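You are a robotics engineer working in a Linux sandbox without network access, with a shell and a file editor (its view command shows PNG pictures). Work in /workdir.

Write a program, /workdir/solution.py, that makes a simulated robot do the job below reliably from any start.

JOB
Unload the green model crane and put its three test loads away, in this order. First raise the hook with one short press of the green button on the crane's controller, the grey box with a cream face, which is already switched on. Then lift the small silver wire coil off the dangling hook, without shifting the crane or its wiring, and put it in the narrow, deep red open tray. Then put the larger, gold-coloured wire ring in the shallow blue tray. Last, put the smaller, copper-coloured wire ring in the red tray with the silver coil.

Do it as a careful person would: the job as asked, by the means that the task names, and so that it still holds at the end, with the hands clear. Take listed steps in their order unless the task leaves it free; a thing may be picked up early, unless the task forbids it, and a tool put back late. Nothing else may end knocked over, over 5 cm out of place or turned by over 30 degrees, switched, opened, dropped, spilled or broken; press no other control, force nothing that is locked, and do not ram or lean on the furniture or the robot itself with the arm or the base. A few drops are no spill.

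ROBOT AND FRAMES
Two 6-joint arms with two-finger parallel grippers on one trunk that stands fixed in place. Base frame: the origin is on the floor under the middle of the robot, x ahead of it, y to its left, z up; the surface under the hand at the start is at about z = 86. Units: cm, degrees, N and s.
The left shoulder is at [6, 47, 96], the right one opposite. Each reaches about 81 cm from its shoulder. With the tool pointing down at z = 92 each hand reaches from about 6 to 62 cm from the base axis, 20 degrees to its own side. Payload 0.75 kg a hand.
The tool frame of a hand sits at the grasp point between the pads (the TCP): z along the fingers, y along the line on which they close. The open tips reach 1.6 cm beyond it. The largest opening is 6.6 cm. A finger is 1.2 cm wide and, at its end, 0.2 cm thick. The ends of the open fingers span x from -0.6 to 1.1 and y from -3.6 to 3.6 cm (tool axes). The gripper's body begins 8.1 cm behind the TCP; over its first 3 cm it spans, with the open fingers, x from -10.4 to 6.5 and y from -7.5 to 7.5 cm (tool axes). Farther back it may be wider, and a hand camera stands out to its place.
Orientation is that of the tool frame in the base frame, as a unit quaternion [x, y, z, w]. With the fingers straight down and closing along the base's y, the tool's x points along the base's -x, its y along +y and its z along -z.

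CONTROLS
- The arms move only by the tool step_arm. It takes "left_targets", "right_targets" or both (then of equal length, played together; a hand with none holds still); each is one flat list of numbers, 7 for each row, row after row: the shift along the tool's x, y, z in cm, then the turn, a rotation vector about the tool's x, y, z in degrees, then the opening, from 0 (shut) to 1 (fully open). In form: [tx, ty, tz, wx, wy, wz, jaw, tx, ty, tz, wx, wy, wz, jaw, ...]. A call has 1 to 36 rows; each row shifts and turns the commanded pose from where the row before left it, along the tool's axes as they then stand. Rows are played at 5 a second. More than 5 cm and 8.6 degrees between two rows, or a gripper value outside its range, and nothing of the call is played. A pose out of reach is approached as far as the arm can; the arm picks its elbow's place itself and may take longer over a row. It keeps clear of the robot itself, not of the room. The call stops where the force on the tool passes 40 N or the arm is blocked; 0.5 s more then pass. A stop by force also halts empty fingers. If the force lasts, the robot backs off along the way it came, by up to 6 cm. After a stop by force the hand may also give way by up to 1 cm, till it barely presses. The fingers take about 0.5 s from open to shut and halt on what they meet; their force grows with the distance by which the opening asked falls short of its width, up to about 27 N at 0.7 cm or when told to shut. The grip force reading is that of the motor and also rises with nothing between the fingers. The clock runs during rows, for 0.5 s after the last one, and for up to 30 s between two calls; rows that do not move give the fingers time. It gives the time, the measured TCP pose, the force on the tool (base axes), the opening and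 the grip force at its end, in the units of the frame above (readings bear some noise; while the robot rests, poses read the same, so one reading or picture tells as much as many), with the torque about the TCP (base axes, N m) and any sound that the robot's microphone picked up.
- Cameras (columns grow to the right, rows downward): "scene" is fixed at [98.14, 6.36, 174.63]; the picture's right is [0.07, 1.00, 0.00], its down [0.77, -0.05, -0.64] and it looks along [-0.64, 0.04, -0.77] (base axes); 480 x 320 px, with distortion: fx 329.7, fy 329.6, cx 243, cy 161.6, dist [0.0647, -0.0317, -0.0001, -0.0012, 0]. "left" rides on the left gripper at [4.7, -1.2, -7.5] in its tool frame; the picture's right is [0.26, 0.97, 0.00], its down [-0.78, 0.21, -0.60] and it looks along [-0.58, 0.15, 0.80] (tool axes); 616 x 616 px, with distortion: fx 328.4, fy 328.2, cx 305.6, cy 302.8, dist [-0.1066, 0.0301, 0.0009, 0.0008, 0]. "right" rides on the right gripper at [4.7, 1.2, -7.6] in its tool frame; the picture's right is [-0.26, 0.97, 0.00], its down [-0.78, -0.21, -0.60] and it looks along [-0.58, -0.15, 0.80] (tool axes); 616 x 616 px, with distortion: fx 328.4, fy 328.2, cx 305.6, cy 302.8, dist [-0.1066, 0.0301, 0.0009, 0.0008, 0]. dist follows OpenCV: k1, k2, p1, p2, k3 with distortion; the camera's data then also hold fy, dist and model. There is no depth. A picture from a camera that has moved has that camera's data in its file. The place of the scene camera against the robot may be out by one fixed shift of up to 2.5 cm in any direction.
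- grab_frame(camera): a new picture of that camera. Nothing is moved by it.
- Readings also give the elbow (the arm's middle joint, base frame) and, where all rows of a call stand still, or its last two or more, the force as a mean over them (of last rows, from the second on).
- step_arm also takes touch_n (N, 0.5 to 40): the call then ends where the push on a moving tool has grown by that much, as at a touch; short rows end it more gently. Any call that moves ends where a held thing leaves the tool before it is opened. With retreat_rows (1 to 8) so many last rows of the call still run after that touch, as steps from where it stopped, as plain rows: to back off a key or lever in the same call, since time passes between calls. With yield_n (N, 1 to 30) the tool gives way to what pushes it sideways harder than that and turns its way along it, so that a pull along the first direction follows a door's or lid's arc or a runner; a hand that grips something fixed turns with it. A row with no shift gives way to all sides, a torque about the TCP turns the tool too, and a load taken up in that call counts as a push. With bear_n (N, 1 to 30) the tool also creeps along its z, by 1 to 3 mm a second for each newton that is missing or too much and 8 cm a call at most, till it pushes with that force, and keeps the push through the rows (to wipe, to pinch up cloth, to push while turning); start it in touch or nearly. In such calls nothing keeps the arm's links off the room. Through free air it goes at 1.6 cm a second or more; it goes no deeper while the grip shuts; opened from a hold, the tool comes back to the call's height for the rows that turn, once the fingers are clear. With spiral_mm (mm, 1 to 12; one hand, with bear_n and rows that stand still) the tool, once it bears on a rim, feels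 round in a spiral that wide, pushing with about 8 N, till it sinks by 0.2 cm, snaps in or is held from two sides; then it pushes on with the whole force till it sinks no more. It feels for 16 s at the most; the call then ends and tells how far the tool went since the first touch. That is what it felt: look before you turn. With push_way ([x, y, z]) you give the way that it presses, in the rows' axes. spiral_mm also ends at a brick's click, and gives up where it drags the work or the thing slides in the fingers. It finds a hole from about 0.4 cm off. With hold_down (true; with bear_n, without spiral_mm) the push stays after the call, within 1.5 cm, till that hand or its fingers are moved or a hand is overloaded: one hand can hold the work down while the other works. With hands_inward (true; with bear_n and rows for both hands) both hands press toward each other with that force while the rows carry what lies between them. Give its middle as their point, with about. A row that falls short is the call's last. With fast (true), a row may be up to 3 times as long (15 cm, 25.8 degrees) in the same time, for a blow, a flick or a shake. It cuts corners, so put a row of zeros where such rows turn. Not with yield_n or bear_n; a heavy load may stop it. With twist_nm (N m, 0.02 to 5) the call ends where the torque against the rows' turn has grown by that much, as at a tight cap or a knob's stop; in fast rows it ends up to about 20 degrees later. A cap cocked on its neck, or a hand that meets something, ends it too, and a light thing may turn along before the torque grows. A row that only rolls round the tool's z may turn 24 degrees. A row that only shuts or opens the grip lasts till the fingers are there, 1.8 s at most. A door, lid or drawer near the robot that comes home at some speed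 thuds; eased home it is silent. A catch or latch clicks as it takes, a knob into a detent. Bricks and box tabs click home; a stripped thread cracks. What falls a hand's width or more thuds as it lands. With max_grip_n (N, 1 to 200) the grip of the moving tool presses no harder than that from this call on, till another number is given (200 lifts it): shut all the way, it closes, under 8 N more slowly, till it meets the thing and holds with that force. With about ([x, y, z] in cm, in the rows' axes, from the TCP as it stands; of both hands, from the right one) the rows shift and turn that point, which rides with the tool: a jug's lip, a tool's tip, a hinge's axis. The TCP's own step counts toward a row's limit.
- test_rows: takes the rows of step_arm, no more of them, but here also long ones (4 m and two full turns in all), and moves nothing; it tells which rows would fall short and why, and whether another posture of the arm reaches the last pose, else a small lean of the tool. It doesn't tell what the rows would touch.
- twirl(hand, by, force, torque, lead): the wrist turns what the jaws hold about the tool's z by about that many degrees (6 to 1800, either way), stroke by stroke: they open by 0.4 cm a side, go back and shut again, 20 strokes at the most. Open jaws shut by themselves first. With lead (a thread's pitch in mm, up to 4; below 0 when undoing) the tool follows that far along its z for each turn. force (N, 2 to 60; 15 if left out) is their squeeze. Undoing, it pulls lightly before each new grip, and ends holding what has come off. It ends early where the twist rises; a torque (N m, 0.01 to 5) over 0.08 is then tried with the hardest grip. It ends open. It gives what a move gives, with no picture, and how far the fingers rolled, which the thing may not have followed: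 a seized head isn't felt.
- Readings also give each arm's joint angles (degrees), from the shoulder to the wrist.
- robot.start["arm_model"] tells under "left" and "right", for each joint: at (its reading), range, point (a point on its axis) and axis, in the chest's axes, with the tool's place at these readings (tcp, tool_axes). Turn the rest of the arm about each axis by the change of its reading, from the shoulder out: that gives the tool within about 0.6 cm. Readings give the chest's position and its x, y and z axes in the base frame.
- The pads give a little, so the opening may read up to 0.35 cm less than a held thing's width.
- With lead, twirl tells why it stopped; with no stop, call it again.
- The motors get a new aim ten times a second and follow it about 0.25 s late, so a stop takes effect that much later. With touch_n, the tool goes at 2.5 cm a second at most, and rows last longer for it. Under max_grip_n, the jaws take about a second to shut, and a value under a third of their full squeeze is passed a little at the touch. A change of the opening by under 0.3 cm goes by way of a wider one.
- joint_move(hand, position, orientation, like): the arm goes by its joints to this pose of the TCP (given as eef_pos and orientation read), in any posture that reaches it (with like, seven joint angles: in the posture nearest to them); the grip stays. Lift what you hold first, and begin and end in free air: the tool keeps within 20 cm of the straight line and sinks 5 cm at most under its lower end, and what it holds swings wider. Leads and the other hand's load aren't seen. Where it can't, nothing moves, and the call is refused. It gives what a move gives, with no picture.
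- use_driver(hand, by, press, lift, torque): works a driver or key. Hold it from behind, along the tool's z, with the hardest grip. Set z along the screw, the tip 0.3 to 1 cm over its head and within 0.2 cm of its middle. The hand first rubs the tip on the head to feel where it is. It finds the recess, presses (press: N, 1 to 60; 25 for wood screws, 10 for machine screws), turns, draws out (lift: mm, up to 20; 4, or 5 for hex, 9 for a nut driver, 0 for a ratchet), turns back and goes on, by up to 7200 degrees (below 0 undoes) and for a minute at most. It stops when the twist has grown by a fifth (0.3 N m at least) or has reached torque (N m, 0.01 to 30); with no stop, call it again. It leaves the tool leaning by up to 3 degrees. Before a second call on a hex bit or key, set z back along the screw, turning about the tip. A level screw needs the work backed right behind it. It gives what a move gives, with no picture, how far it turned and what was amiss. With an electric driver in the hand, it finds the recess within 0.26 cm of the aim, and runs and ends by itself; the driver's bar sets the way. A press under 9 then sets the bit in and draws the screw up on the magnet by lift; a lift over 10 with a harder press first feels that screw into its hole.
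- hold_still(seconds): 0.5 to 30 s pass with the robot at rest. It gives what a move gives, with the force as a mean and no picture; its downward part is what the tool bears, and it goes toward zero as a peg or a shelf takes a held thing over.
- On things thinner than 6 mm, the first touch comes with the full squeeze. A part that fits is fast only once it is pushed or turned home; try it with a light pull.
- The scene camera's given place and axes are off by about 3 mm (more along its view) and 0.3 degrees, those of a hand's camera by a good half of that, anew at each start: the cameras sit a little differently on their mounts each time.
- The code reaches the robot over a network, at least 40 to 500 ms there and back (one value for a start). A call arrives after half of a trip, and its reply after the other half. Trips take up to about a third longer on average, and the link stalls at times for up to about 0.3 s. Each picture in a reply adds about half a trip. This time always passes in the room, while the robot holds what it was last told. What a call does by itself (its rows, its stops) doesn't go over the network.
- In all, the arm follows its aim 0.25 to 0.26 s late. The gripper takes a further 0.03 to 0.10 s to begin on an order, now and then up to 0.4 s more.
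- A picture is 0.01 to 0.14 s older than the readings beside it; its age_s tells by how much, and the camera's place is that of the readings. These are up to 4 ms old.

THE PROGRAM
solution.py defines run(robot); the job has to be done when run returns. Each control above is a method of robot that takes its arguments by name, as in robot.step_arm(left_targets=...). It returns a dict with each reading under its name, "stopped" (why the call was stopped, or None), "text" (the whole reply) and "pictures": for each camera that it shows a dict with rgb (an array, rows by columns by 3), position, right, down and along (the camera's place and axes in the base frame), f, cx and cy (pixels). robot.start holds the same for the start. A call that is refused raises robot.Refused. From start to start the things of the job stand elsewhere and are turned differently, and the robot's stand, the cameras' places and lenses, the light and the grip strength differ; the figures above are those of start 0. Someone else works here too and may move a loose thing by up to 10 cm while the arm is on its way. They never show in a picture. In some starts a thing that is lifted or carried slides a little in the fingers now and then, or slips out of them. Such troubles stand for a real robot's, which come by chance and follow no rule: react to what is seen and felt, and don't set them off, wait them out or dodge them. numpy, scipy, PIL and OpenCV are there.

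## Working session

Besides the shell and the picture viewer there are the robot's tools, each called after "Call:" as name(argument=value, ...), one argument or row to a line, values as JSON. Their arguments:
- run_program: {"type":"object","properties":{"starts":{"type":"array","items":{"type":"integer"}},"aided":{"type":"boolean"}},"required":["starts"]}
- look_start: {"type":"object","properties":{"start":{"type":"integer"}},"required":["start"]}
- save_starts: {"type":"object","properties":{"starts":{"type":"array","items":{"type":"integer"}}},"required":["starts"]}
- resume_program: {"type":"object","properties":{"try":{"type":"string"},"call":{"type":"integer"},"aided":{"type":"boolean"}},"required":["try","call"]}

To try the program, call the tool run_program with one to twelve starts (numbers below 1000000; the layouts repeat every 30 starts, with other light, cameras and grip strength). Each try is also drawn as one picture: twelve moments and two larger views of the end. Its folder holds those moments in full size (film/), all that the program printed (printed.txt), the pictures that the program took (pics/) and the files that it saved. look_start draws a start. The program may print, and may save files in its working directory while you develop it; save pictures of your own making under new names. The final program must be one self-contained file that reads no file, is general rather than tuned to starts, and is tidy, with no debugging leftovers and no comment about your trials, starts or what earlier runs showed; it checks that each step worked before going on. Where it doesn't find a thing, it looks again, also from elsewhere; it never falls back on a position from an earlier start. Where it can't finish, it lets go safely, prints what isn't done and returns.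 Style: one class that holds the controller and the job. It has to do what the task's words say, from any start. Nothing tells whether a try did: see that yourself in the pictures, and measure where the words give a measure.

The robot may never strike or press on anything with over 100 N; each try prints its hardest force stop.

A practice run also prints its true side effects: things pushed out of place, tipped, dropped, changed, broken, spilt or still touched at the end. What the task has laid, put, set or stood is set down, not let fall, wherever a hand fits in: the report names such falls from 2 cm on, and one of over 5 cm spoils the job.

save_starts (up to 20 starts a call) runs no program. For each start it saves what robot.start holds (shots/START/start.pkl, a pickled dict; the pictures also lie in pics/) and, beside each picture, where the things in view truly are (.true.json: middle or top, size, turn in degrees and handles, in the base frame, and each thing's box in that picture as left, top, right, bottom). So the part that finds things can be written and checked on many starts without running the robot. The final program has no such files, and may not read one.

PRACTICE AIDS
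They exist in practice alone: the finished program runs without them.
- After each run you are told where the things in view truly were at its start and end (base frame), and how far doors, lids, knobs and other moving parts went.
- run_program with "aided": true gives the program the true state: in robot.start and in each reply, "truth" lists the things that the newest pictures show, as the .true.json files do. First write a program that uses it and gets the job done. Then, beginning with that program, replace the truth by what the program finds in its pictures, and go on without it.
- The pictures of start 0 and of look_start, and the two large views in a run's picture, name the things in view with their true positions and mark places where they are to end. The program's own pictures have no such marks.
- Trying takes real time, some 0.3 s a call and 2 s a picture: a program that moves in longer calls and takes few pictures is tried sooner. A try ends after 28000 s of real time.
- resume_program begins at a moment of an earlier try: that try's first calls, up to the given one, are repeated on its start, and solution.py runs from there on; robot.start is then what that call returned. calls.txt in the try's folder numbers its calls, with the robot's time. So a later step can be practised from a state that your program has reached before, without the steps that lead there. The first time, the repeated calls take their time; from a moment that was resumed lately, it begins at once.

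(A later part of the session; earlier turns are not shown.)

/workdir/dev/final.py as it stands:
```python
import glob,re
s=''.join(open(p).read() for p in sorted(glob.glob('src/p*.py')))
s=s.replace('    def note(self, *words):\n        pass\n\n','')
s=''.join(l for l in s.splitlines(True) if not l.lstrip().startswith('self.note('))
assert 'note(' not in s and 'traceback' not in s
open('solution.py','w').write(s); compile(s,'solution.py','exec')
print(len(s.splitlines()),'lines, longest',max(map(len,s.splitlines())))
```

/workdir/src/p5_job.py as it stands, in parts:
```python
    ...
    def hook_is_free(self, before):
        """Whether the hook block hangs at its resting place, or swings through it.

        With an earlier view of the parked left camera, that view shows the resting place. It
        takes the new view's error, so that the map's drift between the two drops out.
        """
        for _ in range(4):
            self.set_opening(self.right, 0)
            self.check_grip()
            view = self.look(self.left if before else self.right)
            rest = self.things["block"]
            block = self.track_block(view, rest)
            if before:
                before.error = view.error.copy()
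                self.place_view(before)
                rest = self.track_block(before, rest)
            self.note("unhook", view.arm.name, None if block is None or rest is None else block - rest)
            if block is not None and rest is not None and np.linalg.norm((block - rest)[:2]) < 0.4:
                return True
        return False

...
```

```bash
cd /workdir; sed -i 's/np.linalg.norm((block - rest)\[:2\]) < 0.4:/np.linalg.norm((block - rest)[:2]) < 0.6:/' src/p5_job.py; python dev/final.py; wc -l solution.py; sed -n 1,420p solution.py
```

```text
1462 lines, longest 107
1462 solution.py
"""Raise the model crane's hook, unhook its coil and put the three wire loads into their trays.

The arms' readings are degrees off, so every picture of a hand camera goes into a bundle
adjustment that maps the bench and learns each arm's error. All things are found in these
pictures, in the frame of that map. Lengths are in cm and angles in degrees; a pose is a pair
(position, rotation matrix) of the tool.
"""
from functools import partial
from itertools import combinations, product
from types import SimpleNamespace

import cv2
import numpy as np
from scipy.ndimage import center_of_mass, find_objects, label, map_coordinates
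from scipy.optimize import least_squares
from scipy.sparse import coo_matrix
from scipy.sparse.csgraph import connected_components
from scipy.spatial import ConvexHull, cKDTree
from scipy.spatial.transform import Rotation

BENCH = 86.0                    # the map is laid so that the bench top has this height
UP = np.array([0.0, 0.0, 1.0])
JOINTS = [0, 1, 3, 4, 5, 6]     # the readings that belong to real joints
FULL_OPENING = 6.6
TIP_Z, TIP_FAR, TIP_NEAR = 1.6, -0.17, 0.82     # the fingers' end edge in the tool frame

# The hand behind the fingers, as boxes in the tool frame: x from, x to, half width, z from, z to.
HAND = np.array([(-3, 3, 7.6, -12, -8.1), (-3.5, 3.5, 3.5, -24, -12),
                 (-10.6, -3, 3.5, -16, -9.5), (2, 6.6, 2.6, -9.5, -6.2)])

# Shapes of the things of the job: trays as (length, width, height), loads by their radius.
TRAYS = {"red": (5.0, 3.4, 2.0), "blue": (6.0, 5.0, 0.8)}
TRAY_WALL, TRAY_FLOOR, TRAY_CORNER = 0.28, 0.4, 0.25
LOADS = {"silver": 1.0, "gold": 1.3, "copper": 1.1}
LOAD_THICKNESS, EYE_RADIUS = 0.3, 0.26
BUTTON_RADIUS, BUTTON_HEIGHT, BLOCK_RADIUS = 0.72, 0.6, 0.36
COIL_BELOW_BLOCK = 2.4          # from the middle of the green hook block to that of the coil
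HOOK_SHANK = np.array([(-0.12, -0.62), (-0.17, -0.66), (-0.21, -0.71)])    # (to the opening, up)
GRIP_FORCE, PAD_GIVE = 10, 0.15

# Where the hands look over the bench from: x, y, z, heading and pitch.
STATIONS = {
    "right": [(30, -24, 104, 0, 88), (24, -20, 103, 35, 90), (28, -9, 104, 50, 85),
              (32, -6, 104, 5, 70), (35, -17, 102, 25, 80), (37, -27, 103, 45, 65)],
    "left": [(30, 38, 107, -10, 85), (28, 24, 104, -50, 85), (37, 20, 104, -15, 72),
             (37, 34, 101, -35, 55), (43, 28, 102, -55, 72)]}
SWEEP = [(34, 14), (30, 0), (24, -10), (42, 6), (42, 26), (26, 34), (20, 12)]     # y to the arm's side


def kind(name):
    return "tray" if name in TRAYS else "load"


def rot(vector):
    """Rotation matrix of a rotation vector."""
    return Rotation.from_rotvec(vector, degrees=True).as_matrix()


def rotvec(matrix):
    """Rotation vector of a rotation matrix."""
    return Rotation.from_matrix(matrix).as_rotvec(degrees=True)


def skew(v):
    """Cross product matrices of vectors."""
    return np.cross(np.eye(3), np.asarray(v)[..., None, :])


def level(heading):
    """Horizontal unit vectors for headings."""
    angle = np.radians(heading)
    return np.stack([np.cos(angle), np.sin(angle), 0 * angle], -1)


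def heading_of(vector):
    return np.degrees(np.arctan2(vector[1], vector[0]))


def wrap(angle):
    return (angle + 180) % 360 - 180


def aim(heading, pitch):
    """Tool orientation with level jaws, pointing along a heading and pitch degrees down."""
    z = level(heading) * np.cos(np.radians(pitch)) - UP * np.sin(np.radians(pitch))
    y = level(heading + 90)
    return np.stack([np.cross(y, z), y, z], 1)


def box_distance(beyond):
    """Signed distance from a box, given by how far points lie beyond it along each axis."""
    return np.linalg.norm(np.maximum(beyond, 0), axis=-1) + np.minimum(beyond.max(-1), 0)


def blend(a, b, share):
    """The pose that lies a share of the way from pose a to pose b."""
    return a[0] + share * (b[0] - a[0]), rot(share * rotvec(b[1] @ a[1].T)) @ a[1]


def apart(a, b):
    """Distance and angle between two poses."""
    return np.linalg.norm(b[0] - a[0]), np.linalg.norm(rotvec(b[1] @ a[1].T))


class CraneJob:
    """The controller of both arms, the perception and the steps of the job."""

    def __init__(self, robot):
        self.robot = robot
        self.now = robot.start
        self.left, self.right = self.load_arm("left"), self.load_arm("right")
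        self.views = []
        self.matches = {}
        self.cloud = np.zeros((0, 3))
        self.things = {}
        self.held = None
        self.hook_heading = None
        self.coil_hangs = True

    # ---------------------------------------------------------------- kinematics

    def load_arm(self, name):
        """Collect the model, the camera and the control state of one arm."""
        start = self.robot.start
        model, picture = start["arm_model"][name], start["pictures"][name]
        chest = np.array(start["chest position"])
        axes = np.array(model["axis"])[JOINTS]
        arm = SimpleNamespace(
            name=name, zero=np.array(model["at"])[JOINTS], limits=np.array(model["range"])[JOINTS],
            points=np.array(model["point"])[JOINTS] + chest,
            axes=axes / np.linalg.norm(axes, axis=1)[:, None],
            home=(np.array(model["tcp"]) + chest, rot(rotvec(np.transpose(model["tool_axes"])))),
            lens=np.array([[picture["f"], 0, picture["cx"]],
                           [0, picture["fy"], picture["cy"]], [0, 0, 1]]),
            dist=np.array(picture["dist"], float), opening=FULL_OPENING, learnt=None, masks={})
        position, turn = self.reading(arm)
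        camera = rot(rotvec(np.stack([picture[k] for k in ("right", "down", "along")], 1)))
        arm.mount = (turn.T @ (picture["position"] - position), turn.T @ camera)
        rows, columns = picture["rgb"].shape[:2]
        pixels = np.dstack(np.meshgrid(np.arange(columns), np.arange(rows)))
        arm.pixel_rays = self.undistort(arm, pixels).reshape(rows, columns, 3)
        self.forget_command(arm)
        return arm

    def reading(self, arm):
        """The pose that the motors report."""
        return (np.array(self.now[arm.name + "_eef_pos"], float),
                Rotation.from_quat(self.now[arm.name + "_orientation"]).as_matrix())

    def joints(self, arm):
        coarse = np.array(self.now[arm.name + "_joint angles"])[JOINTS]
        fine = self.inverse(arm, self.reading(arm), coarse)
        return fine if fine is not None and np.abs(fine - coarse).max() < 1 else coarse

    def other(self, arm):
        return self.left if arm is self.right else self.right

    def width(self, arm):
        return self.now[arm.name + "_gripper_width"]

    @staticmethod
    def forward(arm, q):
        """Tool pose, Jacobian, and each joint's place and link rotation at joint angles q."""
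        turn, shift, places, links = np.eye(3), np.zeros(3), [], []
        for point, joint in zip(arm.points, rot(arm.axes * (q - arm.zero)[:, None])):
            places.append(turn @ point + shift)
            shift = shift + turn @ (point - joint @ point)
            turn = turn @ joint
            links.append(turn)
        places, links = np.array(places), np.array(links)
        position = turn @ arm.home[0] + shift
        axes = np.einsum("nij,nj->ni", links, arm.axes)
        jacobian = np.vstack([np.radians(np.cross(axes, position - places)).T, axes.T])
        return (position, turn @ arm.home[1]), jacobian, places, links

    def inverse(self, arm, pose, q):
        """Joint angles near q at which the motors report the pose, or None."""
        for _ in range(30):
            (position, turn), jacobian = self.forward(arm, q)[:2]
            miss = np.r_[pose[0] - position, rotvec(pose[1] @ turn.T)]
            if np.abs(miss).max() < 2e-3:
                return q
            step = np.linalg.solve(jacobian.T @ jacobian + 1e-5 * np.eye(6), jacobian.T @ miss)
            q = np.clip(q + step * min(1, 25 / np.abs(step).max()), *arm.limits.T)
        return None

    @staticmethod
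    def bearing(arm, position):
        """Heading from the arm's shoulder to a place."""
        return heading_of(position - arm.points[1])

    @staticmethod
    def wrist(arm, pose):
        return pose[0] - np.linalg.norm(arm.home[0] - arm.points[4]) * pose[1][:, 2]

    def stretch(self, arm, pose):
        """How far a pose lies in the last 5 cm of the reach, where forces read far too high."""
        reach = np.linalg.norm(arm.points[[2, 4]] - arm.points[[1, 2]], axis=1).sum()
        return max(np.linalg.norm(self.wrist(arm, pose) - arm.points[1]) - reach + 5, 0)

    def reaches(self, arm, pose):
        """Whether the pose can be held with a bent elbow and the wrist off its dead point."""
        if self.stretch(arm, pose) > 3.3:
            return False
        q = arm.zero.copy()
        q[0] += arm.axes[0, 2] * wrap(self.bearing(arm, self.wrist(arm, pose))
                                      - self.bearing(arm, arm.home[0]))
        q[5] = 0
        q = self.inverse(arm, pose, q)
        return q is not None and q[4] > 12 and abs(q[3]) < 100 and abs(q[5]) < 140

    # ---------------------------------------------------------------- error of the readings

    def error_basis(self, arm, q):
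        """Pose errors (shift, turn) of one standard deviation from each fault of the arm."""
        (position, _), jacobian, places, links = self.forward(arm, q)
        shift = np.vstack([np.eye(3), np.zeros((3, 3))])
        turns = [np.vstack([np.radians(skew(place - position)), np.eye(3)]) for place in places]
        bends = [0.2 * turn @ link for turn, link in zip(turns[1:], links)]
        return np.hstack([2.0 * jacobian, 0.8 * shift, turns[0], 0.3 * shift @ links[-1]] + bends)

    @staticmethod
    def error_covariance(basis_a, q_a, basis_b, q_b):
        """Covariance of pose errors: the faults above and a small part that varies smoothly."""
        nearness = np.exp(-0.5 * ((q_a[:, None] - q_b[None]) ** 2).sum(2) / 11.0 ** 2)
        return basis_a @ basis_b.T + np.kron(nearness, np.diag(np.repeat([0.05, 0.09], 3) ** 2))

    def error_at(self, arm, q):
        if arm.learnt is None:
            return np.zeros(6)
        basis, known_q, weights = arm.learnt
        return self.error_covariance(self.error_basis(arm, q), q[None], basis, known_q) @ weights

    def pose(self, arm):
        """Where the tool truly is."""
        position, turn = self.reading(arm)
        error = self.error_at(arm, self.joints(arm))
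        return position + error[:3], rot(error[3:]) @ turn

    def joints_for(self, arm, pose, q):
        """Joint angles near q that truly bring the tool to the pose."""
        for _ in range(2):
            error = self.error_at(arm, q)
            q = self.inverse(arm, (pose[0] - error[:3], rot(-error[3:]) @ pose[1]), q)
            if q is None:
                raise RuntimeError(f"the {arm.name} arm cannot reach {pose[0].round(1)}")
        return q

    # ---------------------------------------------------------------- motion

    def forget_command(self, arm):
        """Take the reading as a first guess of the commanded pose, at the start and after a stop."""
        arm.command, arm.way, arm.doubt = self.reading(arm), np.zeros(6), 0.7 ** 2

    def lag(self, arm, q, way):
        """How far friction and weight hold each joint off its command (way: -1, 0 or 1)."""
        (position, turn), _, places, _ = self.forward(arm, q)
        lever = np.linalg.norm((position - 10 * turn[:, 2] - places[1])[:2])
        sag = np.array([0, 0.025 * lever - 0.635, 0.085, 0, 0.125, 0])
        return sag - way * np.array([0.08, 0.6 + 0.01 * lever, 0.365, 0.1, 0.125, 0.18])

    def play(self, arm, commands, **options):
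        """Send commanded poses, one a row; a call that ends early raises InterruptedError."""
        rows = []
        for command in commands:
            start = arm.command
            length, angle = apart(start, command)
            count = int(max(length / 4.9, angle / 8.4)) + 1
            for k in range(count):
                (p, turn), arm.command = arm.command, blend(start, command, (k + 1) / count)
                rows.append(np.r_[turn.T @ (arm.command[0] - p), rotvec(turn.T @ arm.command[1]),
                                  arm.opening / FULL_OPENING])
        for k in range(0, len(rows), 36):
            targets = {arm.name + "_targets": np.ravel(rows[k:k + 36]).tolist()}
            self.now = self.robot.step_arm(**targets, **options)
            if self.now["stopped"] or "out of reach" in self.now["text"]:
                self.forget_command(arm)
                raise InterruptedError(self.now["stopped"] or "a pose was out of reach")

    def glide(self, arm, *goals, speed=2.2, free=True, again=True):
        """Move through true poses in straight lines, at most speed cm a row.

        Each joint is commanded ahead by its lag. A move in free air ends with the command
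        in the middle of the friction's dead band, where the arm does not creep; where the arm
        then rests tells more exactly what the command is. Friction alone can read as a force
        that stops the arm, so after one such stop the move is finished slowly.
        """
        q, start, commands, legs = self.joints(arm), self.pose(arm), [], []
        for leg, goal in enumerate(goals):
            length, angle = apart(start, goal)
            count = int(1.3 * max(length / speed, angle / 6.5)) + 1
            shares = np.arange(1, count + 1) / count
            for share in (shares + (1 - np.cos(np.pi * shares)) / 2) / 2:
                before, q = q, self.joints_for(arm, blend(start, goal, share), q)
                arm.way = np.where(np.abs(q - before) > 0.04, np.sign(q - before), arm.way)
                commands.append(self.forward(arm, q - self.lag(arm, q, arm.way))[0])
                legs.append((commands[-1][0], leg))
            start = goal
        commands.append(commands[-1])
        if free:
            arm.way = np.zeros(6)
            rest = q - self.lag(arm, q, arm.way)
            commands += [commands[-1], self.forward(arm, rest)[0]]
        arm.doubt += 0.05 ** 2 + (0.006 * apart(arm.command, commands[-1])[0]) ** 2
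        try:
            self.play(arm, commands)
        except InterruptedError as trouble:
            if not again or "force" not in str(trouble):
                raise
            leg = min(legs, key=lambda item: np.linalg.norm(item[0] - arm.command[0]))[1]
            self.glide(arm, *goals[leg:], speed=min(speed, 1.0), free=free, again=False)
            return
        if free:
            gain = arm.doubt / (arm.doubt + 0.18 ** 2)
            arm.command = self.forward(arm, rest + gain * np.clip(self.joints(arm) - q, -2, 2))[0]
            arm.doubt *= 1 - gain

    def settle(self, arm, goal, tolerance=0.12, speed=0.6):
        """Move to a pose and correct until the tool is within the tolerance of it."""
        for attempt in range(7):
            distance, angle = apart(self.pose(arm), goal)
            if distance < tolerance * (1 + attempt / 6) and angle < 1.5:
                return
            self.glide(arm, goal, speed=speed)
        if apart(self.pose(arm), goal)[0] > 4 * tolerance:
            raise InterruptedError(f"the {arm.name} hand did not arrive")

    def set_opening(self, arm, opening, rows=2, **options):
        arm.opening = float(np.clip(opening, 0, FULL_OPENING))
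        self.play(arm, [arm.command] * rows, **options)

    # ---------------------------------------------------------------- cameras

    @staticmethod
    def undistort(arm, pixels):
        """Rays (x, y, 1) in the camera's frame."""
        flat = cv2.undistortPointsIter(np.asarray(pixels, float).reshape(-1, 1, 2), arm.lens,
                                       arm.dist, None, None, (cv2.TERM_CRITERIA_COUNT, 12, 0))
        return np.c_[flat[:, 0], np.ones(len(flat))]

    @staticmethod
    def project(arm, camera, points):
        """Pixels of points for a camera pose; points behind it fall far outside the picture."""
        local = (np.asarray(points) - camera[0]) @ camera[1]
        x, y = np.moveaxis(local[..., :2] / np.maximum(local[..., 2:], 1e-2), -1, 0)
        k1, k2, p1, p2, k3 = arm.dist
        r2 = np.minimum(x * x + y * y, 4)
        gain = 1 + r2 * (k1 + r2 * (k2 + r2 * k3))
        bent = np.stack([x * gain + 2 * p1 * x * y + p2 * (r2 + 2 * x * x),
                         y * gain + 2 * p2 * x * y + p1 * (r2 + 2 * y * y)], -1)
        pixels = bent * np.diag(arm.lens)[:2] + arm.lens[:2, 2]
        return np.where(local[..., 2:] > 0.5, pixels, -1e3)

    def pixels(self, view, points):
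        return self.project(view.arm, view.camera, points)

    def rays(self, view, pixels):
        """Unit rays in the base frame."""
        rays = self.undistort(view.arm, pixels) @ view.camera[1].T
        return rays / np.linalg.norm(rays, axis=1)[:, None]

    @staticmethod
    def sample(image, pixels):
        """Interpolated values of an image; zero outside of it."""
        return map_coordinates(image, [pixels[..., 1], pixels[..., 0]], output=float, order=1)

    def seen(self, view, points):
        """Which points are in the picture and not behind a hand."""
        return self.sample(view.free, self.pixels(view, points)) > 0.99

    @staticmethod
    def finger_corners(rise, width):
        """Corners of both fingers' cross sections at distances from the tips: (..., 2, 4, 3)."""
        rise = np.asarray(rise, float)[..., None, None]
        far, near = TIP_FAR - 0.33 * rise, TIP_NEAR + 0.23 * rise
        x = np.where([True, True, False, False], far, near)
        y = width / 2 + np.array([0, 1, 0, 1]) * (0.21 + 0.41 * np.minimum(rise, 5.5))
        return np.stack(np.broadcast_arrays(x, y * np.array([[1], [-1]]), TIP_Z - rise), -1)

    def free_mask(self, arm):
        """The part of a hand camera's picture that neither hand hides."""
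        width, rays = round(self.width(arm), 1), arm.pixel_rays
        if width not in arm.masks:
            hidden = np.zeros(rays.shape[:2], bool)
            wedges = self.finger_corners([0, 5.5, 7.5], width)
            for k, side in enumerate((1, -1)):
                root = [(x, side * (width / 2 + y), z) for y in (0.4, 2.8) for x, z in
                        ((1.6, -2.6), (2.9, -4.0), (2.9, -5.0), (1.5, -8.0), (-2.4, -4.4), (-2, -9))]
                for part in (wedges[:, k].reshape(-1, 3), np.array(root)):
                    local = (part - arm.mount[0]) @ arm.mount[1]
                    sides = ConvexHull(local[:, :2] / local[:, 2:]).equations
                    hidden |= (rays @ sides.T < 0).all(2)
            arm.masks[width] = cv2.dilate(hidden.astype(np.uint8), np.ones((7, 7))) == 0
        return arm.masks[width]

    def other_arm_mask(self, view):
        """The part of a picture in which the other arm cannot show."""
        other = self.other(view.arm)
        position, turn = self.pose(other)
        rays = view.arm.pixel_rays / np.linalg.norm(view.arm.pixel_rays, axis=2)[..., None]
        free = np.ones(rays.shape[:2], bool)
        for back, radius in ((0, 2 + other.opening / 2), (4, 4 + other.opening / 2), (12, 11), (24, 8)):
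            middle = (position - back * turn[:, 2] - view.camera[0]) @ view.camera[1]
            free &= rays @ middle < np.sqrt(max(middle @ middle - radius ** 2, 0))
        return free

    @staticmethod
    def place_view(view):
        """Set a view's true tool and camera poses from its reading and its error."""
        position = view.reading[0] + view.error[:3]
        turn = rot(view.error[3:]) @ view.reading[1]
        view.tool = (position, turn)
        view.camera = (position + turn @ view.arm.mount[0], turn @ view.arm.mount[1])

    def look(self, arm):
        """Take a picture, add it to the map and return it as a view with its true pose."""
        rgb = self.robot.grab_frame(camera=arm.name)["pictures"][arm.name]["rgb"]
        q = self.joints(arm)
        view = SimpleNamespace(arm=arm, q=q, reading=self.reading(arm), width=self.width(arm),
                               basis=self.error_basis(arm, q), error=self.error_at(arm, q))
```

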